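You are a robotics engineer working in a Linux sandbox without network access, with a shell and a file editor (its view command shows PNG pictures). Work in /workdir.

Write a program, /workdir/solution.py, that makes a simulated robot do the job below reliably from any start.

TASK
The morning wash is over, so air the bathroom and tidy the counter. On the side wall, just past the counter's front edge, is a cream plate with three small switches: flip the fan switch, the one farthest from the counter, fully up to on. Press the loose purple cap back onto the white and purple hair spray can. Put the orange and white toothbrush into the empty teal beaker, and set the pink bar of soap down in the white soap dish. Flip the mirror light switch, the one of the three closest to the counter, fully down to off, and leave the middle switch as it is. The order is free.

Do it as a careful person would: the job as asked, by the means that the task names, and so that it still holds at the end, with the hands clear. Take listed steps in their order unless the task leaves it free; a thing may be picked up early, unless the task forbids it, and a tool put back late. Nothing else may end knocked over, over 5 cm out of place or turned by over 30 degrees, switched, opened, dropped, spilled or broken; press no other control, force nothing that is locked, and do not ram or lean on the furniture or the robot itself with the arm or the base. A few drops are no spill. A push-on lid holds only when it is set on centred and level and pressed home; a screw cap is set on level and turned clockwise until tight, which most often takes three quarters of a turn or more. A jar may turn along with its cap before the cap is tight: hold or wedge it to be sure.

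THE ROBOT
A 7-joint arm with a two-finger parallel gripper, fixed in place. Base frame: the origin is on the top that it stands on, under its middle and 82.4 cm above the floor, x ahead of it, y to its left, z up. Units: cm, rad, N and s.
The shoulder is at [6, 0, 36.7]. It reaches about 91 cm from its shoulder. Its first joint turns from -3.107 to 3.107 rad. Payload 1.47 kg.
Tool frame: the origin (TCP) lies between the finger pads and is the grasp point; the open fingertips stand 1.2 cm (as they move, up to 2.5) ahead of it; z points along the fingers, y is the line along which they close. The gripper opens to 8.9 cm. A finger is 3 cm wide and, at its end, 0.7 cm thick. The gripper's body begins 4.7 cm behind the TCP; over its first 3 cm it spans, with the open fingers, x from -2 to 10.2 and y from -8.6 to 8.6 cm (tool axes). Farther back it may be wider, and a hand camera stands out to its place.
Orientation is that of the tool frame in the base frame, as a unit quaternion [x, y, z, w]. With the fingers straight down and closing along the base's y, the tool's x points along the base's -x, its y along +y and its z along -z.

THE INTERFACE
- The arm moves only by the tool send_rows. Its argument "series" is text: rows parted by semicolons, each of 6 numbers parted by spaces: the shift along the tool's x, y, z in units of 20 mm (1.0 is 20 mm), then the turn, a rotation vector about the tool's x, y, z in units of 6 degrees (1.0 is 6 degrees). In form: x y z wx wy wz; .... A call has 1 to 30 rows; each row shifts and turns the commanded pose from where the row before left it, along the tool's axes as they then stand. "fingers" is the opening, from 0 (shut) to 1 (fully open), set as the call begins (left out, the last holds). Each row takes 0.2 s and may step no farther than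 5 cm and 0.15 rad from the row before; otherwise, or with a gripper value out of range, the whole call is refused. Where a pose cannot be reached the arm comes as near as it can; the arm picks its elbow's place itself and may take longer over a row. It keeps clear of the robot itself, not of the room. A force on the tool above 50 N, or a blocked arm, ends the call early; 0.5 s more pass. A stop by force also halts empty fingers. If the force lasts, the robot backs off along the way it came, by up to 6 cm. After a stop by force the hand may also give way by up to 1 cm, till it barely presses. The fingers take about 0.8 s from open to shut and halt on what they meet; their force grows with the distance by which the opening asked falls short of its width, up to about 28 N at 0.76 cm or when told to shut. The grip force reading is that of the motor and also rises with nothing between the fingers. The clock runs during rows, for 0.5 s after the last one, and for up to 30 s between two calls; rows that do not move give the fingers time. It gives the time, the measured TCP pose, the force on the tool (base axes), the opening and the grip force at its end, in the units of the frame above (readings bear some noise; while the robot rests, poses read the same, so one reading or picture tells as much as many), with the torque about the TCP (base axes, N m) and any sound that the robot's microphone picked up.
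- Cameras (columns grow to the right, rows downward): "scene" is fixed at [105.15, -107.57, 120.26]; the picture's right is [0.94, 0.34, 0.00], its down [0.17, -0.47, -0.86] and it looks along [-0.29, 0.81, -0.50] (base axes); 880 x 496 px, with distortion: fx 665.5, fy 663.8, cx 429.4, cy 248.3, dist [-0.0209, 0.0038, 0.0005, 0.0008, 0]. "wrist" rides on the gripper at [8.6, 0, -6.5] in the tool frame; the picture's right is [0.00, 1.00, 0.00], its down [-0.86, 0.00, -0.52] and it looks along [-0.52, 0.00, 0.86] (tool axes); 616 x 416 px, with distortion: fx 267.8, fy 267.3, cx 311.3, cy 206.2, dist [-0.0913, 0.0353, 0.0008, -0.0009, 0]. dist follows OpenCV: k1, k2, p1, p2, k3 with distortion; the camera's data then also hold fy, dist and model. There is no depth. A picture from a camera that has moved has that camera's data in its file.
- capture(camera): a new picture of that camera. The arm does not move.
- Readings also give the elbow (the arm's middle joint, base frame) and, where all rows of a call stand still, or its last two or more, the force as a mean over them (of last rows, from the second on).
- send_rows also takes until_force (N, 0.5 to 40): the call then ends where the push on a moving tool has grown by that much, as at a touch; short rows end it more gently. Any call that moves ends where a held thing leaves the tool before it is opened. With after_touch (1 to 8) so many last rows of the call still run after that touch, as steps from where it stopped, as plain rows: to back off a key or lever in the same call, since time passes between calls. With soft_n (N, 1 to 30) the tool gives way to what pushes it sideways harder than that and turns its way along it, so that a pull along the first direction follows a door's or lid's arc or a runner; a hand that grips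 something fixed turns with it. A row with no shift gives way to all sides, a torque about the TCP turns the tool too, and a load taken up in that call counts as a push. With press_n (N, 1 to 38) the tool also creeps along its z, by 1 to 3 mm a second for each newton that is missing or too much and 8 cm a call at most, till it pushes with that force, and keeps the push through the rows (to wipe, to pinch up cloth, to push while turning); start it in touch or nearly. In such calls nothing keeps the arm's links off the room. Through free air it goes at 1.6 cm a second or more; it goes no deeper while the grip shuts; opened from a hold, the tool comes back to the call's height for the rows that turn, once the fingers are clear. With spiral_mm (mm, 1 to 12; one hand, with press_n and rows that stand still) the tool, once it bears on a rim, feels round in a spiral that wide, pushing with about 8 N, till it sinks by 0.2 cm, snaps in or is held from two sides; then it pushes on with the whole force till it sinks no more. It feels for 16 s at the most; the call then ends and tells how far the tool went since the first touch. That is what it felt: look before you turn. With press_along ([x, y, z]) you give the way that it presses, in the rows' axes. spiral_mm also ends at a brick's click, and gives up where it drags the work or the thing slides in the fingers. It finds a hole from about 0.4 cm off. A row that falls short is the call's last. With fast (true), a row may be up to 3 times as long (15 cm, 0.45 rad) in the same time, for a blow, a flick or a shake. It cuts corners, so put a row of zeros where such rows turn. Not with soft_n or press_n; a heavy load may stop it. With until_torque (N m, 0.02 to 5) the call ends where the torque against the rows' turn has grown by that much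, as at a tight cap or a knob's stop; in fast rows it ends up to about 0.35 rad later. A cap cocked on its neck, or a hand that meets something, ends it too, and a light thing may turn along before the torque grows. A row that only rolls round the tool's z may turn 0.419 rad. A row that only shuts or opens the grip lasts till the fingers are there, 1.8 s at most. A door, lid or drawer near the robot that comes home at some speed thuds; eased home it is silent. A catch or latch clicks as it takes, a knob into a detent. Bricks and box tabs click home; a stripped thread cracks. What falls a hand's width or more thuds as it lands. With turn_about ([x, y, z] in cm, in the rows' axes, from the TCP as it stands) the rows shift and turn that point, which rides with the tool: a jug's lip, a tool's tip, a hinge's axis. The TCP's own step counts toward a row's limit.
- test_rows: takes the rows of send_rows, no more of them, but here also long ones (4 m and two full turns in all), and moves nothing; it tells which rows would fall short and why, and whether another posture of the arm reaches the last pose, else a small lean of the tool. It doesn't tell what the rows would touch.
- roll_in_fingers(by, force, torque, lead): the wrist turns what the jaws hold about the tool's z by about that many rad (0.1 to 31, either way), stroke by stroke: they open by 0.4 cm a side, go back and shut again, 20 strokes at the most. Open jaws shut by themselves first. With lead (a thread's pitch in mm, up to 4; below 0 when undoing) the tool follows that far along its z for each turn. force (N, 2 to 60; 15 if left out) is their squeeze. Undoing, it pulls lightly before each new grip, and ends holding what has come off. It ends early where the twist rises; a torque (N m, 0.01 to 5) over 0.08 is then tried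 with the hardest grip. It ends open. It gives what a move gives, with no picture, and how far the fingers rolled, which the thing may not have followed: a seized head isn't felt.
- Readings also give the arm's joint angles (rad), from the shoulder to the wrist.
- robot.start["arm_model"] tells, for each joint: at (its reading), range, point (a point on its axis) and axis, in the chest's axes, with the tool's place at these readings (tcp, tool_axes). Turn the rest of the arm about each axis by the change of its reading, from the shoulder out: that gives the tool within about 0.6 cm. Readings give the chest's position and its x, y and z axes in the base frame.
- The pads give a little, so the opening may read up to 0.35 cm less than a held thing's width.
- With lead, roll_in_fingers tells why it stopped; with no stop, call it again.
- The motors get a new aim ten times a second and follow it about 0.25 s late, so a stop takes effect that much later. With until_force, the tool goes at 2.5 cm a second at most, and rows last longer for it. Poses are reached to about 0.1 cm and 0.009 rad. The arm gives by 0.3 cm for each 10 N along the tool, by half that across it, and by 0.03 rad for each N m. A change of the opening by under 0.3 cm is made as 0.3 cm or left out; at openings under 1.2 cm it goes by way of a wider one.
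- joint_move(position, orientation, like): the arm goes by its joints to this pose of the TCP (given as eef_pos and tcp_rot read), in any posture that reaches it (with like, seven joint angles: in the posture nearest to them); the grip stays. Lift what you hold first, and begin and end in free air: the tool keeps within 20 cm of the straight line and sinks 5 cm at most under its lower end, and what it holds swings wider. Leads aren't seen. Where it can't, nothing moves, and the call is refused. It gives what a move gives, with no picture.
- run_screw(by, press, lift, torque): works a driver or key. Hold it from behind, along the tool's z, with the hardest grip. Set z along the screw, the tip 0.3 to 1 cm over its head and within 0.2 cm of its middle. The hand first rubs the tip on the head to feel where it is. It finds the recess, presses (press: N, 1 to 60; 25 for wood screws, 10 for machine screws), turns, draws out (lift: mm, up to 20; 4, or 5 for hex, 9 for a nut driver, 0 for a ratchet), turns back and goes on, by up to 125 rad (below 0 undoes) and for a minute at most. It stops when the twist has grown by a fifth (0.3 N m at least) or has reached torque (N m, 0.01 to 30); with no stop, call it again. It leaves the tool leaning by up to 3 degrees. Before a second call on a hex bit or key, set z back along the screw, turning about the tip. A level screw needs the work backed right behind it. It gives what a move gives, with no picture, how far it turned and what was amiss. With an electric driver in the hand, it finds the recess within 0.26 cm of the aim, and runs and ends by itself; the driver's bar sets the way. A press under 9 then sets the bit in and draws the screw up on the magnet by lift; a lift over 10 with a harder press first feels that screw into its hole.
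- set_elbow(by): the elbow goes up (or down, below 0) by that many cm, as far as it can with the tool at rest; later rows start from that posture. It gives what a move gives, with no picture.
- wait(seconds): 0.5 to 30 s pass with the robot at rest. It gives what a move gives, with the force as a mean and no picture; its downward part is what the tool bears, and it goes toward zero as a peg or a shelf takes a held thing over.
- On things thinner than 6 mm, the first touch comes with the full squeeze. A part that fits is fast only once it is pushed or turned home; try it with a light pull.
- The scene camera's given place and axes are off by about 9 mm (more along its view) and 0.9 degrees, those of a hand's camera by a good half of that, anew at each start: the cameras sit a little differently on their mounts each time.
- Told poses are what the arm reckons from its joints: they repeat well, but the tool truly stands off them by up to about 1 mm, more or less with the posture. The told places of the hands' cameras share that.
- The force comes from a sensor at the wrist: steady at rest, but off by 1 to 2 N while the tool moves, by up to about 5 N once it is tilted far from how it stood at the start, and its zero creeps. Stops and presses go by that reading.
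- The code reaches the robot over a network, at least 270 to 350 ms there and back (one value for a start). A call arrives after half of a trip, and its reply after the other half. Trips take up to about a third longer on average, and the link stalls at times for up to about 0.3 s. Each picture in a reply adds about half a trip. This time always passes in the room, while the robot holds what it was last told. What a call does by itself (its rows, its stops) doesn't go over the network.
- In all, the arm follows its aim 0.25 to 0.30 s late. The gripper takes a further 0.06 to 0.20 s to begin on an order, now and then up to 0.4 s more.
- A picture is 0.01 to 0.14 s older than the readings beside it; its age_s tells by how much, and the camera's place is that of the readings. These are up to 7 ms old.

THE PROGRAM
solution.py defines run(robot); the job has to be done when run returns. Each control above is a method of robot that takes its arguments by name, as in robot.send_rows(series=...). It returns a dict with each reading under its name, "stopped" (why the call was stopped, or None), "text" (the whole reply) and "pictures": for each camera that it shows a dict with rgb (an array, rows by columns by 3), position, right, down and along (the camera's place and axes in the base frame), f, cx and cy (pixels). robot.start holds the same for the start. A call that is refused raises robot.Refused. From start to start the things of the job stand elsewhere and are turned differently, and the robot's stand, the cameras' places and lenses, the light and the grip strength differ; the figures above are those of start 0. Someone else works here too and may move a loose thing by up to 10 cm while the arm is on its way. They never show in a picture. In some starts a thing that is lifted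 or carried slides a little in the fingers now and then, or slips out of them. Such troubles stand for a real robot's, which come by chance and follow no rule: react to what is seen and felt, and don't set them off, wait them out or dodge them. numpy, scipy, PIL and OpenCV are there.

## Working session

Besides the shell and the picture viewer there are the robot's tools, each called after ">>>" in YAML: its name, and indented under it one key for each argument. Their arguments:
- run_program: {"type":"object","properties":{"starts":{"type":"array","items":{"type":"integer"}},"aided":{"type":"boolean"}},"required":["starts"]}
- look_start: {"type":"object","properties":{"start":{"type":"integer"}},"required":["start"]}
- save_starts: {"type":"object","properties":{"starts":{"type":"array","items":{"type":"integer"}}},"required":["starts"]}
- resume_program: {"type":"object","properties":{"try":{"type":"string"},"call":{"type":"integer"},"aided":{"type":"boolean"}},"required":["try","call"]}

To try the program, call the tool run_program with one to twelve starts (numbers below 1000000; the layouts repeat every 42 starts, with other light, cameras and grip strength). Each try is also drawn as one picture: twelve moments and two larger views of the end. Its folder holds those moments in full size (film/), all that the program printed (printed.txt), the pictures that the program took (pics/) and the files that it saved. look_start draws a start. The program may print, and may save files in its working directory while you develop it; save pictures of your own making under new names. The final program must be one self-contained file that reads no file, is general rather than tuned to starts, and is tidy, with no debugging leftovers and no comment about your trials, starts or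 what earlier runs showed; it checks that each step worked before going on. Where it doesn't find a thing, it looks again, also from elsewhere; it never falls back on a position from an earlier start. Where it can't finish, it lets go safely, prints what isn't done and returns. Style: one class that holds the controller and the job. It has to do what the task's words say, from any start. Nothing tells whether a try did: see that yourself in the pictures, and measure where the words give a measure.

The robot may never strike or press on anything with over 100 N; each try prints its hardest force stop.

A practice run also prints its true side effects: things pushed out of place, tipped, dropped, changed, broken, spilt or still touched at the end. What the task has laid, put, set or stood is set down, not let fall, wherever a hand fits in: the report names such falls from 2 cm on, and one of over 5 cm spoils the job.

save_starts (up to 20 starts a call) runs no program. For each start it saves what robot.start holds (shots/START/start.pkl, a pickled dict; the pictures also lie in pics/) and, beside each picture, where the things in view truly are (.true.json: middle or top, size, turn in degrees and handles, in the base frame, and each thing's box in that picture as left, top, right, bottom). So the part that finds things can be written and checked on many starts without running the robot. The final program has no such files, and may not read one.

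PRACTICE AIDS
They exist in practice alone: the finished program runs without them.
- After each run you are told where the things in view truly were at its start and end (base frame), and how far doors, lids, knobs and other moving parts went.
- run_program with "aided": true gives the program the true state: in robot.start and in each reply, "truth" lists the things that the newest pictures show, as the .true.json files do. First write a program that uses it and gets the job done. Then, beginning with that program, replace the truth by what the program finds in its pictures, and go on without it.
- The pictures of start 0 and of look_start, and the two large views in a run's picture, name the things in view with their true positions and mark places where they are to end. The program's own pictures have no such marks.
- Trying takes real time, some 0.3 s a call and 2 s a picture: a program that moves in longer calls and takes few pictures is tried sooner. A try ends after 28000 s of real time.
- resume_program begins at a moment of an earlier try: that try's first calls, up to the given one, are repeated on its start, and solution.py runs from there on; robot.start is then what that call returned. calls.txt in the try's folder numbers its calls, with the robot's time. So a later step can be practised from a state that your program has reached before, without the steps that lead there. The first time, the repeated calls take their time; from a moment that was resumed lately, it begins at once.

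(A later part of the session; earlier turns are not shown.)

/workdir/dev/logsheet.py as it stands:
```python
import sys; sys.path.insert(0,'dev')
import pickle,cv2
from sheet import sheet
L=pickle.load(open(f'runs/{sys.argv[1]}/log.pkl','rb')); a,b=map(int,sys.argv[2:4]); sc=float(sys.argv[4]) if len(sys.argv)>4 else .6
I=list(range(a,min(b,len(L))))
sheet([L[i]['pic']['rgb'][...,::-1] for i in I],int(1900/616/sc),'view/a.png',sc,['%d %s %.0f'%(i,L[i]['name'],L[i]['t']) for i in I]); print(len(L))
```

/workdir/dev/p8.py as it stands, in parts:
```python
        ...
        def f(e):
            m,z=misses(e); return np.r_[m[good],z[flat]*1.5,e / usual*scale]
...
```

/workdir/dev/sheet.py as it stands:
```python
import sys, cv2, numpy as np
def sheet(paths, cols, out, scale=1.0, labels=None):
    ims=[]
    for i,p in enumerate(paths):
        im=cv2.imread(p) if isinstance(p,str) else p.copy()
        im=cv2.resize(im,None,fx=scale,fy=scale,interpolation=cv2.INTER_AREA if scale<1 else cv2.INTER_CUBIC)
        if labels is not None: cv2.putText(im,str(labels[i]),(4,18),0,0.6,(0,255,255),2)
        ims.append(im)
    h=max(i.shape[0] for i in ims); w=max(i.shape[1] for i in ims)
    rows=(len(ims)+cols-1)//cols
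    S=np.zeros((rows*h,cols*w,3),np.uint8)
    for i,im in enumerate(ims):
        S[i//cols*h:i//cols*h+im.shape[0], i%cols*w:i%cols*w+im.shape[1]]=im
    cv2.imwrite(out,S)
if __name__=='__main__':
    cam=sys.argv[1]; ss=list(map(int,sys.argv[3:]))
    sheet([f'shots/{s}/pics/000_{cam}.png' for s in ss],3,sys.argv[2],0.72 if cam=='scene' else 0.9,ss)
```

>>> run_program:
  starts: [1,2,3,5,7,8,9,13,16,18,19,20]
  aided: true

```text
start 1: the program ran to its end; ended at 549 s after 298 calls; force stops 0; side effects: none; picture: runs/033_start1/film.png
truly, at the start (base frame, cm): fan switch middle [93.4, -36.6, 32.0], turned to -26.0 degrees (shut -26.0, open 26.0); hair spray can middle [86.5, -6.4, 7.7], turned -20.0 degrees; toothbrush middle [64.5, -4.3, 0.8], turned -88.0 degrees; tooth beaker middle [70.9, 4.4, 5.0], turned 1.0 degrees; bar of soap middle [45.7, -1.9, 1.5], turned 77.0 degrees; soap dish middle [30.0, -2.7, 1.2], turned 23.0 degrees; mirror light switch middle [93.4, -27.4, 33.2], turned to 26.0 degrees (shut -26.0, open 26.0)
truly, at the end (base frame, cm): fan switch middle [93.4, -36.6, 33.2], turned to 25.9 degrees (shut -26.0, open 26.0); hair spray can middle [86.5, -6.5, 7.7], turned -20.0 degrees; toothbrush middle [72.7, 4.5, 9.0], turned -2.0 degrees; tooth beaker middle [70.9, 4.4, 5.0], turned 1.0 degrees; bar of soap middle [30.1, -2.7, 2.4], turned -156.0 degrees; soap dish middle [30.0, -2.7, 1.2], turned 23.0 degrees; mirror light switch middle [93.4, -27.4, 32.0], turned to -26.0 degrees (shut -26.0, open 26.0); lid middle [86.5, -6.5, 14.4], turned -101.0 degrees; hairbrush middle [48.5, 14.6, 2.0], turned 4.0 degrees; hair dryer plug middle [92.0, 20.0, 19.6], turned -90.0 degrees; hair dryer cord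 middle [73.0, 28.5, 1.8]; hair dryer middle [47.6, 31.6, 2.6], turned -54.0 degrees; top right drawer middle [70.9, 7.9, -15.2], slid to 0.0 (shut 0.0, open 42.0); dryer nozzle middle [38.5, 23.7, 2.8], turned -54.0 degrees; hair dryer switch middle [48.8, 34.6, 2.3], slid to -0.0 (shut 0.0, open 3.0); toothbrush charger plug middle [92.0, 40.0, 19.6], turned -90.0 degrees
truly, parts that move: fan switch turns from -26 (shut) to 26 (open) degrees: -26 at the start, -26 to 26 on the way, 25.9 at the end; mirror light switch turns from -26 (shut) to 26 (open) degrees: 26 at the start, -26 to 26 on the way, -26 at the end; hair dryer switch slides from 0 (shut) to 30 (open) mm: -0 at the start, -0 to -0 on the way, -0 at the end; ceiling light switch turns from -26 (shut) to 26 (open) degrees: 26 at the start, 26 to 26 on the way, 26 at the end; toothbrush button slides from 0 (shut) to 2 (open) mm: -0 at the start, -0 to -0 on the way, -0 at the end; top right drawer slides from 0 (shut) to 420 (open) mm: 0 at the start, 0 to 0 on the way, 0 at the end; right cupboard door turns from 0 (shut) to 105 (open) degrees: 0 at the start, 0 to 0 on the way, 0 at the end; middle right drawer slides from 0 (shut) to 420 (open) mm: 0 at the start, 0 to 0 on the way, 0 at the end
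450 SETBACK the brush is no longer where it was
The job is done.

start 2: the program ran to its end; ended at 427 s after 234 calls; force stops 0; side effects: none; picture: runs/033_start2/film.png
truly, at the start (base frame, cm): fan switch middle [93.4, -36.6, 32.0], turned to -26.0 degrees (shut -26.0, open 26.0); hair spray can middle [86.1, -4.0, 7.7], turned 35.0 degrees; toothbrush middle [72.1, -10.9, 0.8], turned 26.0 degrees; tooth beaker middle [56.5, -9.8, 5.0], turned -147.0 degrees; bar of soap middle [29.2, -0.1, 1.5], turned -131.0 degrees; soap dish middle [45.0, -3.6, 1.2], turned 87.0 degrees; mirror light switch middle [93.4, -27.4, 33.2], turned to 26.0 degrees (shut -26.0, open 26.0)
truly, at the end (base frame, cm): fan switch middle [93.4, -36.6, 33.2], turned to 26.0 degrees (shut -26.0, open 26.0); hair spray can middle [86.1, -4.1, 7.7], turned 34.0 degrees; toothbrush middle [56.1, -8.0, 9.0], turned 102.0 degrees; tooth beaker middle [56.5, -9.8, 5.0], turned -147.0 degrees; bar of soap middle [45.2, -3.4, 2.4], turned -93.0 degrees; soap dish middle [45.0, -3.6, 1.2], turned 87.0 degrees; mirror light switch middle [93.4, -27.4, 32.0], turned to -26.0 degrees (shut -26.0, open 26.0); hairbrush middle [48.5, 14.6, 2.0], turned 4.0 degrees; lid middle [86.1, -4.1, 14.4], turned -11.0 degrees; dryer nozzle middle [38.5, 23.7, 2.8], turned -54.0 degrees; hair dryer middle [47.6, 31.6, 2.6], turned -54.0 degrees
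truly, parts that move: fan switch turns from -26 (shut) to 26 (open) degrees: -26 at the start, -26 to 26 on the way, 26 at the end; mirror light switch turns from -26 (shut) to 26 (open) degrees: 26 at the start, -26 to 26 on the way, -26 at the end; hair dryer switch slides from 0 (shut) to 30 (open) mm: -0 at the start, -0 to -0 on the way, -0 at the end; ceiling light switch turns from -26 (shut) to 26 (open) degrees: 26 at the start, 26 to 26 on the way, 26 at the end; top right drawer slides from 0 (shut) to 420 (open) mm: 0 at the start, 0 to 0 on the way, 0 at the end; right cupboard door turns from 0 (shut) to 105 (open) degrees: 0 at the start, 0 to 0 on the way, 0 at the end; middle right drawer slides from 0 (shut) to 420 (open) mm: 0 at the start, 0 to 0 on the way, 0 at the end
The job is done.

start 3: the program ran to its end; ended at 431 s after 245 calls; force stops 0; side effects: none; picture: runs/033_start3/film.png
truly, at the start (base frame, cm): fan switch middle [88.4, 36.6, 32.0], turned to -26.0 degrees (shut -26.0, open 26.0); hair spray can middle [59.0, 55.4, 7.7], turned -173.0 degrees; toothbrush middle [50.4, 39.9, 0.8], turned 137.0 degrees; tooth beaker middle [38.9, 50.2, 5.0], turned 45.0 degrees; bar of soap middle [19.6, 21.0, 1.5], turned -55.0 degrees; soap dish middle [29.0, 34.6, 1.2], turned 45.0 degrees; mirror light switch middle [81.9, 43.1, 33.2], turned to 26.0 degrees (shut -26.0, open 26.0)
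truly, at the end (base frame, cm): fan switch middle [88.4, 36.6, 33.2], turned to 26.0 degrees (shut -26.0, open 26.0); hair spray can middle [59.0, 54.9, 7.7], turned -173.0 degrees; toothbrush middle [37.5, 51.3, 9.0], turned 140.0 degrees; tooth beaker middle [38.9, 50.2, 5.0], turned 45.0 degrees; bar of soap middle [28.9, 34.6, 2.4], turned 45.0 degrees; soap dish middle [29.0, 34.6, 1.2], turned 45.0 degrees; mirror light switch middle [81.9, 43.1, 32.0], turned to -25.9 degrees (shut -26.0, open 26.0); hairbrush middle [20.4, 41.1, 2.0], turned 49.0 degrees; lid middle [59.0, 54.9, 14.4], turned 45.0 degrees; hair dryer middle [7.8, 52.5, 2.6], turned -9.0 degrees; hair dryer cord middle [28.0, 68.3, 1.8]; hair dryer plug middle [47.4, 75.6, 19.6], turned -45.0 degrees; dryer nozzle middle [6.9, 40.4, 2.8], turned -9.0 degrees; hair dryer switch middle [6.5, 55.5, 2.3], slid to -0.0 (shut 0.0, open 3.0); top right drawer middle [41.0, 52.2, -15.2], slid to 0.0 (shut 0.0, open 42.0); toothbrush head middle [14.4, 83.2, 20.4], turned 45.0 degrees
truly, parts that move: fan switch turns from -26 (shut) to 26 (open) degrees: -26 at the start, -26 to 26 on the way, 26 at the end; mirror light switch turns from -26 (shut) to 26 (open) degrees: 26 at the start, -25.9 to 26 on the way, -25.9 at the end; ceiling light switch turns from -26 (shut) to 26 (open) degrees: 26 at the start, 26 to 26 on the way, 26 at the end; hair dryer switch slides from 0 (shut) to 30 (open) mm: -0 at the start, -0 to -0 on the way, -0 at the end; top right drawer slides from 0 (shut) to 420 (open) mm: 0 at the start, 0 to 0 on the way, 0 at the end; right cupboard door turns from 0 (shut) to 105 (open) degrees: 0 at the start, 0 to 0 on the way, 0 at the end; toothbrush button slides from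 0 (shut) to 2 (open) mm: -0 at the start, -0 to -0 on the way, -0 at the end; middle right drawer slides from 0 (shut) to 420 (open) mm: 0 at the start, 0 to 0 on the way, 0 at the end
The job is done.

start 5: the program ran to its end; ended at 436 s after 241 calls; force stops 0; side effects: none; picture: runs/033_start5/film.png
truly, at the start (base frame, cm): fan switch middle [88.4, 29.6, 32.0], turned to -26.0 degrees (shut -26.0, open 26.0); hair spray can middle [55.9, 40.2, 7.7], turned 29.0 degrees; toothbrush middle [46.4, 26.4, 0.8], turned -174.0 degrees; tooth beaker middle [40.1, 45.0, 5.0], turned -166.0 degrees; bar of soap middle [24.3, 4.1, 1.5], turned -39.0 degrees; soap dish middle [29.0, 27.6, 1.2], turned 45.0 degrees; mirror light switch middle [81.9, 36.1, 33.2], turned to 26.0 degrees (shut -26.0, open 26.0)
truly, at the end (base frame, cm): fan switch middle [88.4, 29.6, 33.2], turned to 26.0 degrees (shut -26.0, open 26.0); hair spray can middle [55.9, 40.1, 7.7], turned 28.0 degrees; toothbrush middle [38.5, 46.0, 9.0], turned 145.0 degrees; tooth beaker middle [40.1, 45.0, 5.0], turned -166.0 degrees; bar of soap middle [29.1, 27.6, 2.4], turned 44.0 degrees; soap dish middle [29.0, 27.6, 1.2], turned 45.0 degrees; mirror light switch middle [81.9, 36.1, 32.0], turned to -26.0 degrees (shut -26.0, open 26.0); lid middle [55.9, 40.1, 14.4], turned 5.0 degrees; hair dryer plug middle [47.3, 68.6, 19.6], turned -45.0 degrees; hair dryer cord middle [27.9, 61.2, 1.8]; hairbrush middle [20.4, 34.0, 2.0], turned 49.0 degrees; hair dryer middle [7.8, 45.4, 2.6], turned -9.0 degrees; toothbrush charger plug middle [33.2, 82.7, 19.6], turned -45.0 degrees; toothbrush head middle [14.3, 76.2, 20.4], turned 45.0 degrees; top right drawer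 middle [41.0, 45.2, -15.2], slid to 0.0 (shut 0.0, open 42.0); toothbrush charger cord middle [26.4, 79.9, 7.4]
truly, parts that move: fan switch turns from -26 (shut) to 26 (open) degrees: -26 at the start, -26 to 26 on the way, 26 at the end; mirror light switch turns from -26 (shut) to 26 (open) degrees: 26 at the start, -26 to 26 on the way, -26 at the end; hair dryer switch slides from 0 (shut) to 30 (open) mm: -0 at the start, -0 to -0 on the way, -0 at the end; ceiling light switch turns from -26 (shut) to 26 (open) degrees: 26 at the start, 26 to 26 on the way, 26 at the end; top right drawer slides from 0 (shut) to 420 (open) mm: 0 at the start, 0 to 0 on the way, 0 at the end; right cupboard door turns from 0 (shut) to 105 (open) degrees: 0 at the start, 0 to 0 on the way, 0 at the end; middle right drawer slides from 0 (shut) to 420 (open) mm: 0 at the start, 0 to 0 on the way, 0 at the end; toothbrush button slides from 0 (shut) to 2 (open) mm: -0 at the start, -0 to -0 on the way, -0 at the end
The job is done.

start 7: the program ran to its end; ended at 586 s after 308 calls; force stops 0; side effects: none; picture: runs/033_start7/film.png
truly, at the start (base frame, cm): fan switch middle [92.0, 40.2, 32.0], turned to -26.0 degrees (shut -26.0, open 26.0); hair spray can middle [61.2, 53.0, 7.7], turned 5.0 degrees; toothbrush middle [51.6, 40.3, 0.8], turned 45.0 degrees; tooth beaker middle [47.1, 49.3, 5.0], turned 116.0 degrees; bar of soap middle [40.9, 22.2, 1.5], turned -118.0 degrees; soap dish middle [19.7, 20.6, 1.2], turned 158.0 degrees; mirror light switch middle [85.5, 46.7, 33.2], turned to 26.0 degrees (shut -26.0, open 26.0); refill cap middle [-2.5, 52.0, 18.9], turned 39.0 degrees
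truly, at the end (base frame, cm): fan switch middle [92.0, 40.2, 33.2], turned to 25.7 degrees (shut -26.0, open 26.0); hair spray can middle [61.3, 53.0, 7.7], turned 5.0 degrees; toothbrush middle [47.9, 51.0, 9.0], turned 60.0 degrees; tooth beaker middle [47.1, 49.3, 5.0], turned 116.0 degrees; bar of soap middle [19.7, 20.4, 2.4], turned 158.0 degrees; soap dish middle [19.7, 20.6, 1.2], turned 158.0 degrees; mirror light switch middle [85.5, 46.7, 32.0], turned to -26.0 degrees (shut -26.0, open 26.0); lid middle [61.3, 53.0, 14.4], turned 55.0 degrees; hairbrush middle [24.0, 44.6, 2.0], turned 49.0 degrees; hair dryer plug middle [50.9, 79.2, 19.6], turned -45.0 degrees; hair dryer middle [11.3, 56.0, 2.6], turned -9.0 degrees; hair dryer cord middle [31.5, 71.8, 1.8]; top right drawer middle [44.6, 55.8, -15.2], slid to 0.0 (shut 0.0, open 42.0); dryer nozzle middle [10.4, 44.0, 2.8], turned -9.0 degrees; hair dryer switch middle [10.1, 59.0, 2.3], slid to -0.0 (shut 0.0, open 3.0); ceiling light switch middle [88.7, 43.4, 33.2], turned to 26.0 degrees (shut -26.0, open 26.0)
truly, parts that move: fan switch turns from -26 (shut) to 26 (open) degrees: -26 at the start, -26 to 26 on the way, 25.7 at the end; mirror light switch turns from -26 (shut) to 26 (open) degrees: 26 at the start, -26 to 26 on the way, -26 at the end; ceiling light switch turns from -26 (shut) to 26 (open) degrees: 26 at the start, 26 to 26 on the way, 26 at the end; top right drawer slides from 0 (shut) to 420 (open) mm: 0 at the start, 0 to 0 on the way, 0 at the end; right cupboard door turns from 0 (shut) to 105 (open) degrees: 0 at the start, 0 to 0 on the way, 0 at the end; middle right drawer slides from 0 (shut) to 420 (open) mm: 0 at the start, 0 to 0 on the way, 0 at the end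; hair dryer switch slides from 0 (shut) to 30 (open) mm: -0 at the start, -0 to -0 on the way, -0 at the end
479 again the brush slipped out of the fingers
479 SETBACK the brush slipped out of the fingers
The job is done.

start 8: the program ran to its end; ended at 437 s after 235 calls; force stops 0; side effects: none; picture: runs/033_start8/film.png
truly, at the start (base frame, cm): fan switch middle [83.4, -36.6, 32.0], turned to -26.0 degrees (shut -26.0, open 26.0); hair spray can middle [77.7, 0.5, 7.7], turned 30.0 degrees; toothbrush middle [51.6, -10.9, 0.8], turned 4.0 degrees; tooth beaker middle [54.2, 0.7, 5.0], turned -116.0 degrees; bar of soap middle [20.4, 5.7, 1.5], turned 13.0 degrees; soap dish middle [27.3, -10.4, 1.2], turned -124.0 degrees; mirror light switch middle [83.4, -27.4, 33.2], turned to 26.0 degrees (shut -26.0, open 26.0)
truly, at the end (base frame, cm): fan switch middle [83.4, -36.6, 33.2], turned to 26.0 degrees (shut -26.0, open 26.0); hair spray can middle [77.4, 0.3, 7.7], turned 29.0 degrees; toothbrush middle [56.0, 0.8, 9.0], turned 0.0 degrees; tooth beaker middle [54.2, 0.7, 5.0], turned -116.0 degrees; bar of soap middle [27.5, -10.2, 2.4], turned 57.0 degrees; soap dish middle [27.3, -10.4, 1.2], turned -123.0 degrees; mirror light switch middle [83.4, -27.4, 32.0], turned to -26.0 degrees (shut -26.0, open 26.0); lid middle [77.4, 0.3, 14.4], turned -10.0 degrees; hairbrush middle [38.5, 14.6, 2.0], turned 4.0 degrees; ceiling light switch middle [83.4, -32.0, 33.2], turned to 26.0 degrees (shut -26.0, open 26.0); hair dryer plug middle [82.0, 20.0, 19.6], turned -90.0 degrees
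truly, parts that move: fan switch turns from -26 (shut) to 26 (open) degrees: -26 at the start, -26 to 26 on the way, 26 at the end; mirror light switch turns from -26 (shut) to 26 (open) degrees: 26 at the start, -26 to 26 on the way, -26 at the end; hair dryer switch slides from 0 (shut) to 30 (open) mm: -0 at the start, -0 to -0 on the way, -0 at the end; ceiling light switch turns from -26 (shut) to 26 (open) degrees: 26 at the start, 26 to 26 on the way, 26 at the end; top right drawer slides from 0 (shut) to 420 (open) mm: 0 at the start, 0 to 0 on the way, 0 at the end; right cupboard door turns from 0 (shut) to 105 (open) degrees: 0 at the start, 0 to 0 on the way, 0 at the end; middle right drawer slides from 0 (shut) to 420 (open) mm: 0 at the start, 0 to 0 on the way, 0 at the end
The job is done.

start 9: the program ran to its end; ended at 534 s after 286 calls; force stops 0; side effects: none; picture: runs/033_start9/film.png
truly, at the start (base frame, cm): fan switch middle [88.4, -36.6, 32.0], turned to -26.0 degrees (shut -26.0, open 26.0); hair spray can middle [82.5, -12.9, 7.7], turned -174.0 degrees; toothbrush middle [68.3, -7.5, 0.8], turned -174.0 degrees; tooth beaker middle [61.6, -0.3, 5.0], turned 174.0 degrees; bar of soap middle [23.7, 2.1, 1.5], turned -84.0 degrees; soap dish middle [49.5, 3.7, 1.2], turned -179.0 degrees; mirror light switch middle [88.4, -27.4, 33.2], turned to 26.0 degrees (shut -26.0, open 26.0)
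truly, at the end (base frame, cm): fan switch middle [88.4, -36.6, 33.2], turned to 26.0 degrees (shut -26.0, open 26.0); hair spray can middle [82.7, -12.9, 7.7], turned -174.0 degrees; toothbrush middle [63.4, -0.4, 9.0], turned 1.0 degrees; tooth beaker middle [61.6, -0.3, 5.0], turned 174.0 degrees; bar of soap middle [49.6, 3.7, 2.4], turned -179.0 degrees; soap dish middle [49.5, 3.7, 1.2], turned -179.0 degrees; mirror light switch middle [88.4, -27.4, 32.0], turned to -25.9 degrees (shut -26.0, open 26.0); hairbrush middle [43.5, 14.6, 2.0], turned 4.0 degrees; lid middle [82.7, -12.9, 14.4], turned -60.0 degrees; hair dryer middle [42.6, 31.6, 2.6], turned -54.0 degrees; hair dryer plug middle [87.0, 20.0, 19.6], turned -90.0 degrees; hair dryer cord middle [68.0, 28.5, 1.8]; dryer nozzle middle [33.5, 23.7, 2.8], turned -54.0 degrees; top right drawer middle [65.9, 7.9, -15.2], slid to 0.0 (shut 0.0, open 42.0); hair dryer switch middle [43.8, 34.6, 2.3], slid to -0.0 (shut 0.0, open 3.0)
truly, parts that move: fan switch turns from -26 (shut) to 26 (open) degrees: -26 at the start, -26 to 26 on the way, 26 at the end; mirror light switch turns from -26 (shut) to 26 (open) degrees: 26 at the start, -25.9 to 26 on the way, -25.9 at the end; hair dryer switch slides from 0 (shut) to 30 (open) mm: -0 at the start, -0 to -0 on the way, -0 at the end; ceiling light switch turns from -26 (shut) to 26 (open) degrees: 26 at the start, 26 to 26 on the way, 26 at the end; top right drawer slides from 0 (shut) to 420 (open) mm: 0 at the start, 0 to 0 on the way, 0 at the end; right cupboard door turns from 0 (shut) to 105 (open) degrees: 0 at the start, 0 to 0 on the way, 0 at the end; middle right drawer slides from 0 (shut) to 420 (open) mm: 0 at the start, 0 to 0 on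 the way, 0 at the end
The job is done.

start 13: the program ran to its end; ended at 442 s after 235 calls; force stops 0; side effects: none; picture: runs/033_start13/film.png
truly, at the start (base frame, cm): fan switch middle [88.4, 36.6, 32.0], turned to -26.0 degrees (shut -26.0, open 26.0); hair spray can middle [59.5, 49.9, 7.7], turned -98.0 degrees; toothbrush middle [44.6, 32.9, 0.8], turned 8.0 degrees; tooth beaker middle [41.0, 52.2, 5.0], turned -31.0 degrees; bar of soap middle [24.3, 18.6, 1.5], turned -165.0 degrees; soap dish middle [29.0, 34.6, 1.2], turned 45.0 degrees; mirror light switch middle [81.9, 43.1, 33.2], turned to 26.0 degrees (shut -26.0, open 26.0)
truly, at the end (base frame, cm): fan switch middle [88.4, 36.6, 33.2], turned to 26.0 degrees (shut -26.0, open 26.0); hair spray can middle [59.7, 49.9, 7.7], turned -97.0 degrees; toothbrush middle [42.1, 53.6, 9.0], turned 60.0 degrees; tooth beaker middle [41.0, 52.2, 5.0], turned -30.0 degrees; bar of soap middle [29.2, 34.6, 2.4], turned -134.0 degrees; soap dish middle [29.0, 34.6, 1.2], turned 45.0 degrees; mirror light switch middle [81.9, 43.1, 32.0], turned to -26.0 degrees (shut -26.0, open 26.0); lid middle [59.7, 49.9, 14.4], turned 56.0 degrees; hairbrush middle [20.4, 41.1, 2.0], turned 49.0 degrees; hair dryer plug middle [47.4, 75.6, 19.6], turned -45.0 degrees; hair dryer cord middle [28.0, 68.3, 1.8]; hair dryer middle [7.8, 52.5, 2.6], turned -9.0 degrees; dryer nozzle middle [6.9, 40.4, 2.8], turned -9.0 degrees; top right drawer middle [41.0, 52.2, -15.2], slid to 0.0 (shut 0.0, open 42.0); hair dryer switch middle [6.5, 55.5, 2.3], slid to -0.0 (shut 0.0, open 3.0); toothbrush charger cord middle [26.4, 87.0, 7.4]
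truly, parts that move: fan switch turns from -26 (shut) to 26 (open) degrees: -26 at the start, -26 to 26 on the way, 26 at the end; mirror light switch turns from -26 (shut) to 26 (open) degrees: 26 at the start, -26 to 26 on the way, -26 at the end; ceiling light switch turns from -26 (shut) to 26 (open) degrees: 26 at the start, 26 to 26 on the way, 26 at the end; hair dryer switch slides from 0 (shut) to 30 (open) mm: -0 at the start, -0 to -0 on the way, -0 at the end; top right drawer slides from 0 (shut) to 420 (open) mm: 0 at the start, 0 to 0 on the way, 0 at the end; right cupboard door turns from 0 (shut) to 105 (open) degrees: 0 at the start, 0 to 0 on the way, 0 at the end; middle right drawer slides from 0 (shut) to 420 (open) mm: 0 at the start, 0 to 0 on the way, 0 at the end
The job is done.

start 16: the program ran to its end; ended at 456 s after 250 calls; force stops 0; side effects: none; picture: runs/033_start16/film.png
truly, at the start (base frame, cm): fan switch middle [88.4, 29.6, 32.0], turned to -26.0 degrees (shut -26.0, open 26.0); hair spray can middle [59.3, 39.7, 7.7], turned -3.0 degrees; toothbrush middle [43.5, 22.1, 0.8], turned 69.0 degrees; tooth beaker middle [42.1, 44.2, 5.0], turned -66.0 degrees; bar of soap middle [25.7, 13.1, 1.5], turned 2.0 degrees; soap dish middle [29.0, 27.6, 1.2], turned 45.0 degrees; mirror light switch middle [81.9, 36.1, 33.2], turned to 26.0 degrees (shut -26.0, open 26.0)
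truly, at the end (base frame, cm): fan switch middle [88.4, 29.6, 33.2], turned to 26.0 degrees (shut -26.0, open 26.0); hair spray can middle [59.1, 39.5, 7.7], turned -4.0 degrees; toothbrush middle [42.9, 45.8, 9.0], turned 62.0 degrees; tooth beaker middle [42.1, 44.2, 5.0], turned -66.0 degrees; bar of soap middle [29.0, 27.6, 2.4], turned 44.0 degrees; soap dish middle [29.0, 27.6, 1.2], turned 45.0 degrees; mirror light switch middle [81.9, 36.1, 32.0], turned to -25.9 degrees (shut -26.0, open 26.0); lid middle [59.1, 39.5, 14.4], turned 6.0 degrees; hairbrush middle [20.4, 34.0, 2.0], turned 49.0 degrees; hair dryer plug middle [47.3, 68.6, 19.6], turned -45.0 degrees; hair dryer cord middle [27.9, 61.2, 1.8]; hair dryer middle [7.8, 45.4, 2.6], turned -9.0 degrees; top right drawer middle [41.0, 45.2, -15.2], slid to 0.0 (shut 0.0, open 42.0); dryer nozzle middle [6.9, 33.4, 2.8], turned -9.0 degrees; hair dryer switch middle [6.5, 48.4, 2.3], slid to -0.0 (shut 0.0, open 3.0); toothbrush charger plug middle [33.2, 82.7, 19.6], turned -45.0 degrees
truly, parts that move: fan switch turns from -26 (shut) to 26 (open) degrees: -26 at the start, -26 to 26 on the way, 26 at the end; mirror light switch turns from -26 (shut) to 26 (open) degrees: 26 at the start, -25.9 to 26 on the way, -25.9 at the end; hair dryer switch slides from 0 (shut) to 30 (open) mm: -0 at the start, -0 to -0 on the way, -0 at the end; ceiling light switch turns from -26 (shut) to 26 (open) degrees: 26 at the start, 26 to 26 on the way, 26 at the end; top right drawer slides from 0 (shut) to 420 (open) mm: 0 at the start, 0 to 0 on the way, 0 at the end; right cupboard door turns from 0 (shut) to 105 (open) degrees: 0 at the start, 0 to 0 on the way, 0 at the end; toothbrush button slides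 from 0 (shut) to 2 (open) mm: -0 at the start, -0 to -0 on the way, -0 at the end; middle right drawer slides from 0 (shut) to 420 (open) mm: 0 at the start, 0 to 0 on the way, 0 at the end
The job is done.

start 18: the program ran to its end; ended at 537 s after 288 calls; force stops 0; side effects: none; picture: runs/033_start18/film.png
truly, at the start (base frame, cm): fan switch middle [93.4, -36.6, 32.0], turned to -26.0 degrees (shut -26.0, open 26.0); hair spray can middle [64.7, -2.9, 7.7], turned -70.0 degrees; toothbrush middle [65.0, -8.0, 0.8], turned 0.0 degrees; tooth beaker middle [53.3, 2.7, 5.0], turned -93.0 degrees; bar of soap middle [28.2, -11.3, 1.5], turned -118.0 degrees; soap dish middle [27.0, 10.6, 1.2], turned 151.0 degrees; mirror light switch middle [93.4, -27.4, 33.2], turned to 26.0 degrees (shut -26.0, open 26.0)
truly, at the end (base frame, cm): fan switch middle [93.4, -36.6, 33.2], turned to 25.9 degrees (shut -26.0, open 26.0); hair spray can middle [64.4, -3.0, 7.7], turned -71.0 degrees; toothbrush middle [51.7, 1.8, 9.0], turned -138.0 degrees; tooth beaker middle [53.3, 2.7, 5.0], turned -93.0 degrees; bar of soap middle [27.1, 10.2, 2.4], turned 151.0 degrees; soap dish middle [26.9, 10.5, 1.2], turned 151.0 degrees; mirror light switch middle [93.4, -27.4, 32.0], turned to -26.0 degrees (shut -26.0, open 26.0); lid middle [64.4, -3.0, 14.4], turned -10.0 degrees; hairbrush middle [48.5, 14.6, 2.0], turned 4.0 degrees; dryer nozzle middle [38.5, 23.7, 2.8], turned -54.0 degrees; hair dryer middle [47.6, 31.6, 2.6], turned -54.0 degrees; refill cap middle [35.0, 38.5, 18.9], turned -6.0 degrees; hair dryer switch middle [48.8, 34.6, 2.3], slid to -0.0 (shut 0.0, open 3.0); soap refill bottle middle [35.0, 38.5, 9.8],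 turned -6.0 degrees; comb middle [22.0, 25.5, 0.2], turned -7.0 degrees; hair dryer cord middle [73.0, 28.5, 1.8]
truly, parts that move: fan switch turns from -26 (shut) to 26 (open) degrees: -26 at the start, -26 to 26 on the way, 25.9 at the end; mirror light switch turns from -26 (shut) to 26 (open) degrees: 26 at the start, -26 to 26 on the way, -26 at the end; hair dryer switch slides from 0 (shut) to 30 (open) mm: -0 at the start, -0 to -0 on the way, -0 at the end; ceiling light switch turns from -26 (shut) to 26 (open) degrees: 26 at the start, 26 to 26 on the way, 26 at the end; top right drawer slides from 0 (shut) to 420 (open) mm: 0 at the start, 0 to 0 on the way, 0 at the end; right cupboard door turns from 0 (shut) to 105 (open) degrees: 0 at the start, 0 to 0 on the way, 0 at the end; middle right drawer slides from 0 (shut) to 420 (open) mm: 0 at the start, 0 to 0 on the way, 0 at the end
The job is done.

start 19: the program ran to its end; ended at 466 s after 248 calls; force stops 0; side effects: none; picture: runs/033_start19/film.png
truly, at the start (base frame, cm): fan switch middle [93.4, -36.6, 32.0], turned to -26.0 degrees (shut -26.0, open 26.0); hair spray can middle [79.3, 0.3, 7.7], turned 37.0 degrees; toothbrush middle [78.3, -12.0, 0.8], turned -153.0 degrees; tooth beaker middle [89.0, 8.6, 5.0], turned -20.0 degrees; bar of soap middle [30.1, 7.7, 1.5], turned 25.0 degrees; soap dish middle [57.0, -0.1, 1.2], turned -136.0 degrees; mirror light switch middle [93.4, -27.4, 33.2], turned to 26.0 degrees (shut -26.0, open 26.0)
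truly, at the end (base frame, cm): fan switch middle [93.4, -36.6, 33.2], turned to 26.0 degrees (shut -26.0, open 26.0); hair spray can middle [79.0, 0.1, 7.7], turned 38.0 degrees; toothbrush middle [91.2, 9.1, 9.5], turned 10.0 degrees; tooth beaker middle [89.0, 8.6, 5.0], turned -20.0 degrees; bar of soap middle [57.2, -0.2, 2.4], turned 44.0 degrees; soap dish middle [57.1, -0.2, 1.2], turned -136.0 degrees; mirror light switch middle [93.4, -27.4, 32.0], turned to -26.0 degrees (shut -26.0, open 26.0); lid middle [79.0, 0.1, 14.4], turned -9.0 degrees; hair dryer plug middle [92.0, 20.0, 19.6], turned -90.0 degrees; hair dryer cord middle [73.0, 28.5, 1.8]; toothbrush charger plug middle [92.0, 40.0, 19.6], turned -90.0 degrees; hairbrush middle [48.5, 14.6, 2.0], turned 4.0 degrees; toothbrush charger cord middle [85.2, 42.8, 7.4]; top right drawer middle [70.9, 7.9, -15.2], slid to 0.0 (shut 0.0, open 42.0); hair dryer middle [47.6, 31.6, 2.6], turned -54.0 degrees; electric toothbrush middle [74.0, 49.0, 9.5], turned 0.0 degrees
truly, parts that move: fan switch turns from -26 (shut) to 26 (open) degrees: -26 at the start, -26 to 26 on the way, 26 at the end; mirror light switch turns from -26 (shut) to 26 (open) degrees: 26 at the start, -26 to 26 on the way, -26 at the end; hair dryer switch slides from 0 (shut) to 30 (open) mm: -0 at the start, -0 to -0 on the way, -0 at the end; ceiling light switch turns from -26 (shut) to 26 (open) degrees: 26 at the start, 26 to 26 on the way, 26 at the end; shampoo bottle flip lid turns from 0 (shut) to 150 (open) degrees: -0 at the start, -0 to -0 on the way, -0 at the end; top right drawer slides from 0 (shut) to 420 (open) mm: 0 at the start, 0 to 0 on the way, 0 at the end; middle right drawer slides from 0 (shut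) to 420 (open) mm: 0 at the start, 0 to 0 on the way, 0 at the end
182 SETBACK the soap is no longer where it was
The job is done.

start 20: the program ran to its end; ended at 559 s after 305 calls; force stops 0; side effects: none; picture: runs/033_start20/film.png
truly, at the start (base frame, cm): fan switch middle [84.9, 33.1, 32.0], turned to -26.0 degrees (shut -26.0, open 26.0); hair spray can middle [48.0, 41.4, 7.7], turned 67.0 degrees; toothbrush middle [58.5, 40.8, 0.8], turned -146.0 degrees; tooth beaker middle [38.1, 49.1, 5.0], turned 128.0 degrees; bar of soap middle [18.1, 19.7, 1.5], turned 164.0 degrees; soap dish middle [35.3, 21.6, 1.2], turned 36.0 degrees; mirror light switch middle [78.4, 39.6, 33.2], turned to 26.0 degrees (shut -26.0, open 26.0); refill cap middle [-9.5, 44.9, 18.9], turned 39.0 degrees
truly, at the end (base frame, cm): fan switch middle [84.9, 33.1, 33.2], turned to 26.0 degrees (shut -26.0, open 26.0); hair spray can middle [48.0, 41.4, 7.7], turned 67.0 degrees; toothbrush middle [39.3, 50.6, 9.0], turned 61.0 degrees; tooth beaker middle [38.1, 49.1, 5.0], turned 128.0 degrees; bar of soap middle [35.4, 21.6, 2.4], turned -144.0 degrees; soap dish middle [35.3, 21.6, 1.2], turned 36.0 degrees; mirror light switch middle [78.4, 39.6, 32.0], turned to -26.0 degrees (shut -26.0, open 26.0); lid middle [48.0, 41.4, 14.4], turned 84.0 degrees; hairbrush middle [16.9, 37.5, 2.0], turned 49.0 degrees; hair dryer plug middle [43.8, 72.1, 19.6], turned -45.0 degrees; hair dryer cord middle [24.4, 64.7, 1.8]; hair dryer middle [4.2, 49.0, 2.6], turned -9.0 degrees; top right drawer middle [37.5, 48.7, -15.2], slid to 0.0 (shut 0.0, open 42.0); dryer nozzle middle [3.4, 36.9, 2.8], turned -9.0 degrees; hair dryer switch middle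 [3.0, 51.9, 2.3], slid to -0.0 (shut 0.0, open 3.0); toothbrush charger plug middle [29.7, 86.2, 19.6], turned -45.0 degrees
truly, parts that move: fan switch turns from -26 (shut) to 26 (open) degrees: -26 at the start, -26 to 26 on the way, 26 at the end; mirror light switch turns from -26 (shut) to 26 (open) degrees: 26 at the start, -26 to 26 on the way, -26 at the end; ceiling light switch turns from -26 (shut) to 26 (open) degrees: 26 at the start, 26 to 26 on the way, 26 at the end; top right drawer slides from 0 (shut) to 420 (open) mm: 0 at the start, 0 to 0 on the way, 0 at the end; hair dryer switch slides from 0 (shut) to 30 (open) mm: -0 at the start, -0 to -0 on the way, -0 at the end; right cupboard door turns from 0 (shut) to 105 (open) degrees: 0 at the start, 0 to 0 on the way, 0 at the end; middle right drawer slides from 0 (shut) to 420 (open) mm: 0 at the start, 0 to 0 on the way, 0 at the end
The job is done.
```

```bash
cd /workdir
cat > dev/st.py <<'E'
import sys,glob,re,numpy as np,collections
np.set_printoptions(precision=2,suppress=True,linewidth=170)
A=collections.defaultdict(list)
def nums(s): return [float(x) for x in re.findall(r'-?\d+\.?\d*(?:e-?\d+)?',s)]
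for r in sorted(d for a in sys.argv[1:] for d in glob.glob(f'/workdir/runs/{a}_*')):
    ev=[]; nm=r.split('start')[1]; held=None; last={}
    for l in open(r+'/notes.txt'):
        w=l.split(); k=w[1]; add=lambda key,v:A[key].append((v,nm))
        if k in('SETBACK','again','no'): ev.append(w[0]+' '+' '.join(w[2:])[:45])
        if k=='rim': ev.append('rim%s'%w[2])
        if k=='plan': held=w[2]; ev+=[w[3]+':'+w[4]]*(w[3]!='put_home'); add('cost',float(w[5]))
        if k in('off','gap','touch','down'): add(k+' '+held,float(w[2]))
        if k in('weight','relief','teal','stretch'): add(k,float(w[2]))
        if k=='orange' and float(w[2])>0: add(k,float(w[2]))
        if k=='in': add('indish+' if float(w[3])>.5 else 'indish-',float(w[3]))
        if k=='lever': v=nums(l)[1:]; add('plate q',v[0]); add('lever',abs(v[2]-v[3]))
        if k=='room': v=nums(l)[1:]; add('room len',v[0]); add('room q',v[1])
        if k=='search': add('search %s %s %s'%(w[2],w[3],'+' if float(w[4])>.62 else '-'),float(w[4]))
        if k=='look' and float(w[4])>.35: add('look %s %s'%(w[2],'+' if float(w[3])>.3 else '-'),float(w[3]))
        if k=='T' and w[2]=='room': v=nums(l)[1:]; add('roomerr',max(map(abs,v[:3]))); add('roomyaw',abs(v[3]))
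        if k=='T' and w[2]=='err' and 'survey' not in last:
            last['survey']=1; add('found',(len(w)-3)/2)
            for a,b in zip(w[3::2],w[4::2]): add('err '+a,float(b))
        if k=='T' and w[2]=='held': v=nums(l)[1:]; add('slide '+w[3],np.linalg.norm(v[:3])); add('tiltslide '+w[3],abs(v[3]))
        if k=='T' and w[2]=='MOVED':
            v=nums(l)[1:]
            if np.hypot(*v[:2])>2.5 and abs(v[2])<1: ev.append('%s MOVED %s %.0f@%.0f'%(w[0],w[3],np.hypot(*v[:2]),np.linalg.norm(v[4:7])))
            if w[3]=='cap' and v[3]>10 or w[3]=='soap' and v[3]>3: ev.append('%s TILT %s %.0f'%(w[0],w[3],v[3]))
            if w[3]=='brush' and v[3]>20: add('brush tilt',v[3])
    n=open(r+'/trace.txt').read().count('REFUSED'); ev+=['refused%d'%n]*(n>0)
    if ev: print(nm,'; '.join(ev))
for k in sorted(A):
    v=sorted(A[k]); print('%s n%d: %.2f(%s) %.2f .. %.2f .. %.2f %.2f(%s)'%(k,len(v),*v[0],v[min(1,len(v)-1)][0],v[len(v)//2][0],v[max(-2,-len(v))][0],*v[-1]),end=' | ')
E
python3 dev/st.py 033
```

```text
1 lay_down:cap; 450 MOVED brush 5@8; 450 the brush is no longer where it was
16 rim1.55
18 lay_down:brush
19 182 MOVED soap 5@5; 182 the soap is no longer where it was
20 push:soap; 203 MOVED soap 4@23; lay_down:brush
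3 refused2
7 lay_down:brush; 479 the brush slipped out of the fingers; 479 the brush slipped out of the fingers; 489 MOVED brush 7@23
8 430 view brush the robot refused a move (it found; refused5
9 lay_down:brush
brush tilt n12: 61.00(1) 61.00 .. 62.00 .. 62.00 71.00(19) | cost n45: 0.01(16) 0.01 .. 0.78 .. 5.22 5.90(3) | down brush n4: -0.02(7) -0.00 .. 0.01 .. 0.01 0.02(20) | down cap n1: -0.00(1) -0.00 .. -0.00 .. -0.00 -0.00(1) | err beaker n12: 0.01(16) 0.01 .. 0.07 .. 0.18 0.22(19) | err brush n12: 0.03(3) 0.07 .. 0.12 .. 0.17 0.19(18) | err can n12: 0.01(20) 0.05 .. 0.14 .. 0.22 0.24(13) | err cap n12: 0.08(2) 0.10 .. 0.22 .. 0.27 0.36(18) | err dish n12: 0.06(19) 0.06 .. 0.11 .. 0.24 0.27(18) | err soap n12: 0.06(3) 0.07 .. 0.11 .. 0.18 0.28(18) | found n12: 6.00(1) 6.00 .. 6.00 .. 6.00 6.00(9) | gap brush n17: 0.81(19) 0.95 .. 0.99 .. 1.51 1.52(18) | gap cap n13: 4.51(1) 4.51 .. 4.55 .. 4.60 4.61(1) | gap soap n12: 5.43(13) 5.43 .. 5.44 .. 5.45 5.45(8) | indish+ n17: 0.62(16) 0.62 .. 0.81 .. 0.98 1.02(8) | indish- n14: 0.00(1) 0.00 .. 0.00 .. 0.00 0.00(9) | lever n48: 0.35(9) 0.40 .. 0.53 .. 0.61 0.63(16) | look beaker + n102: 0.65(19) 0.74 .. 0.95 .. 1.12 1.14(9) | look brush + n127: 0.35(16) 0.38 .. 0.97 .. 1.25 1.25(7) | look brush - n1: 0.21(1) 0.21 .. 0.21 .. 0.21 0.21(1) | look can + n27: 0.81(20) 0.81 .. 0.95 .. 1.19 1.22(16) | look cap + n53: 0.80(19) 0.84 .. 1.06 .. 1.22 1.23(8) | look dish + n85: 0.65(16) 0.66 .. 0.98 .. 1.10 1.11(8) | look soap + n54: 0.63(16) 0.63 .. 1.01 .. 1.13 1.15(9) | look soap - n1: 0.08(19) 0.08 .. 0.08 .. 0.08 0.08(19) | off brush n12: -0.40(19) 0.02 .. 0.14 .. 0.21 0.22(20) | off cap n12: 0.01(18) 0.02 .. 0.10 .. 0.13 0.14(19) | off soap n12: 0.01(13) 0.03 .. 0.05 .. 0.09 0.21(2) | orange n12: 0.07(13) 0.08 .. 0.09 .. 0.11 0.11(2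) | plate q n48: 1.07(13) 1.07 .. 1.13 .. 1.16 1.17(18) | relief n12: 0.40(18) 0.60 .. 1.00 .. 1.10 1.20(1) | room len n48: 48.02(18) 48.02 .. 58.98 .. 73.30 76.93(5) | room q n48: 0.92(13) 0.92 .. 1.01 .. 1.06 1.06(8) | roomerr n60: 0.10(1) 0.10 .. 0.15 .. 0.32 0.32(16) | roomyaw n60: 0.00(1) 0.00 .. 0.20 .. 1.30 1.30(9) | search beaker 0.0 + n12: 0.90(16) 0.92 .. 0.99 .. 1.04 1.09(9) | search brush 0.0 + n18: 0.91(16) 0.91 .. 0.98 .. 1.09 1.13(20) | search can 0.0 + n12: 0.80(9) 0.81 .. 0.86 .. 1.04 1.05(5) | search cap 0.0 + n13: 0.84(7) 0.87 .. 0.90 .. 0.96 1.14(1) | search cap 12.3 + n12: 1.18(7) 1.19 .. 1.21 .. 1.22 1.23(5) | search cap 12.3 - n25: 0.11(18) 0.11 .. 0.20 .. 0.29 0.29(19) | search dish 0.0 + n12: 0.89(8) 0.94 .. 1.00 .. 1.04 1.05(5) | search soap 0.0 + n14: 0.82(8) 0.86 .. 0.99 .. 1.03 1.08(20) | search soap 0.0 - n5: 0.00(13) 0.00 .. 0.00 .. 0.00 0.11(16) | slide brush n44: 0.03(2) 0.05 .. 0.15 .. 0.44 0.45(18) | slide cap n26: 0.04(8) 0.06 .. 0.14 .. 0.26 0.29(19) | slide soap n36: 0.02(3) 0.03 .. 0.09 .. 0.24 0.25(2) | stretch n5: 93.99(18) 93.99 .. 93.99 .. 94.03 94.03(2) | teal n12: 946.90(20) 972.33 .. 1972.11 .. 14368.37 15386.40(2) | tiltslide brush n44: 0.05(20) 0.05 .. 0.49 .. 2.00 2.84(9) | tiltslide cap n26: 0.02(1) 0.04 .. 0.14 .. 0.88 0.88(13) | tiltslide soap n36: 0.01(16) 0.04 .. 0.85 .. 4.58 4.85(2) | touch brush n17: -0.08(9) -0.07 .. -0.02 .. 0.05 0.09(19) | weight n12: 1.00(7) 1.20 .. 1.50 .. 1.80 1.80(20) | 
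```

```bash
cd /workdir; grep -nE "look brush 0\.[0-6]|in dish|look soap 0\.[0-6]|search soap" runs/033_start16/notes.txt runs/033_start13/notes.txt | grep -v " 0.0 0.0 " | cut -c10-110; grep -B3 -A3 REFUSED runs/033_start8/trace.txt | cut -c1-200 | sed -E 's/ +/ /g'; python3 dev/logsheet.py 033_start16 12 37 0.6
```

```text
start16/notes.txt:19:51 in dish 0.0 5.02 [-0.78 -0.28  0.9 ]
start16/notes.txt:20:51 search soap 0.0 0.95 3.86
start16/notes.txt:92:246 look soap 0.63 1.0 [-0.25  0.15  0.  ]
start16/notes.txt:94:246 in dish 0.62 1.0 [-0.11  0.18  0.9 ]
start16/notes.txt:95:246 search soap 0.0 0 0
start16/notes.txt:100:252 in dish 0.69 0.88 [-0.    0.07  0.9 ]
start16/notes.txt:101:252 search soap 0.0 0.11 0.84
start16/notes.txt:106:256 in dish 0.83 1.0 [ 0.21 -0.07  0.9 ]
start16/notes.txt:122:278 look brush 0.57 0.06 [-0.3  0.4  0. ]
start16/notes.txt:185:455 look brush 0.35 0.6 [-0.05  0.7   0.  ]
start13/notes.txt:19:52 in dish 0.0 4.41 [0.  0.  0.9]
start13/notes.txt:20:52 search soap 0.0 1.01 4.38
start13/notes.txt:92:252 look soap 0.67 1.0 [-0.05 -0.15  0.  ]
start13/notes.txt:94:252 in dish 0.67 1.0 [0.  0.  0.9]
start13/notes.txt:95:252 search soap 0.0 0 0
start13/notes.txt:100:256 in dish 0.91 1.0 [0.14 0.   0.9 ]
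start13/notes.txt:118:278 look brush 0.47 0.26 [-0.85  1.1   0.  ]
start13/notes.txt:178:442 look brush 0.43 0.58 [0.85 0.25 0.  ]
222 423 command<<genexpr><glide send {'until_force': 6} p[50.26 0.6 20.31] q[-0.83 0.3 0.94 2.87 0.31 -0.8 -0.34] F[-0.8 -0.8 -0.7] g3.04 
223 424 command<rest<glide wait p[50.28 0.6 20.3 ] q[-0.83 0.3 0.94 2.87 0.31 -0.8 -0.34] F[-0.9 -0.5 -0.9] g3.04 
224 426 command<swing<travel join [-0.6 -0.38 0.69 2.81 0.23 -0.51 -0.24] p[54.29 -0.92 40.87] q[-0.59 -0.38 0.68 2.8 0.24 -0.5 -0.26] F[-0.9 -1.2 -1.4] g3.04 
- 426 REFUSED joint_move [-0.38 -0.73 0.44 2.74 0.14 -0.23 -0.15] [51.35 1.42 54.08] it found no way there; nothing moved
225 428 command<swing<swing join [-0.48 -0.56 0.56 2.77 0.19 -0.37 -0.2 ] p[53.51 0.32 47.38] q[-0.47 -0.56 0.56 2.77 0.21 -0.36 -0.22] F[-0.9 -1.1 -1.3] g3.04 
- 428 REFUSED joint_move [-0.38 -0.73 0.44 2.74 0.14 -0.23 -0.15] [51.35 1.42 54.08] it found no way there; nothing moved
226 430 command<swing<swing join [-0.42 -0.64 0.5 2.76 0.17 -0.3 -0.18] p[52.62 0.9 50.85] q[-0.41 -0.64 0.49 2.75 0.2 -0.29 -0.22] F[-0.9 -1.2 -1.1] g3.04 
- 430 REFUSED joint_move [-0.38 -0.73 0.44 2.74 0.14 -0.23 -0.15] [51.35 1.42 54.08] it found no way there; nothing moved
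- 430 REFUSED joint_move [-0.39 -0.69 0.46 2.75 0.17 -0.26 -0.18] [52.01 1.15 52.49] it found no way there; nothing moved
- 430 REFUSED joint_move [-0.4 -0.66 0.48 2.75 0.19 -0.28 -0.2 ] [52.31 1.01 51.69] it found no way there; nothing moved
227 433 command<swing<travel join [-0.29 -0.28 0.22 2.43 0.14 0.34 0.54] p[56.89 -3.79 38.76] q[-0.27 -0.27 0.2 2.42 0.13 0.34 0.55] F[-0.9 -0.7 -0.6] g3.04 
228 435 command<swing<travel join [-0.17 0.09 -0.06 2.11 0.07 0.96 1.31] p[52.52 -9.39 26.97] q[-0.27 0.09 0.05 2.1 0.06 0.96 1.32] F[-0.9 0.2 -0.4] g3.04 
229 436 command<rest<travel wait p[52.54 -9.36 27.01] q[-0.27 0.09 0.05 2.1 0.06 0.96 1.32] F[-0.7 0.1 -0.1] g3.04 
34
```

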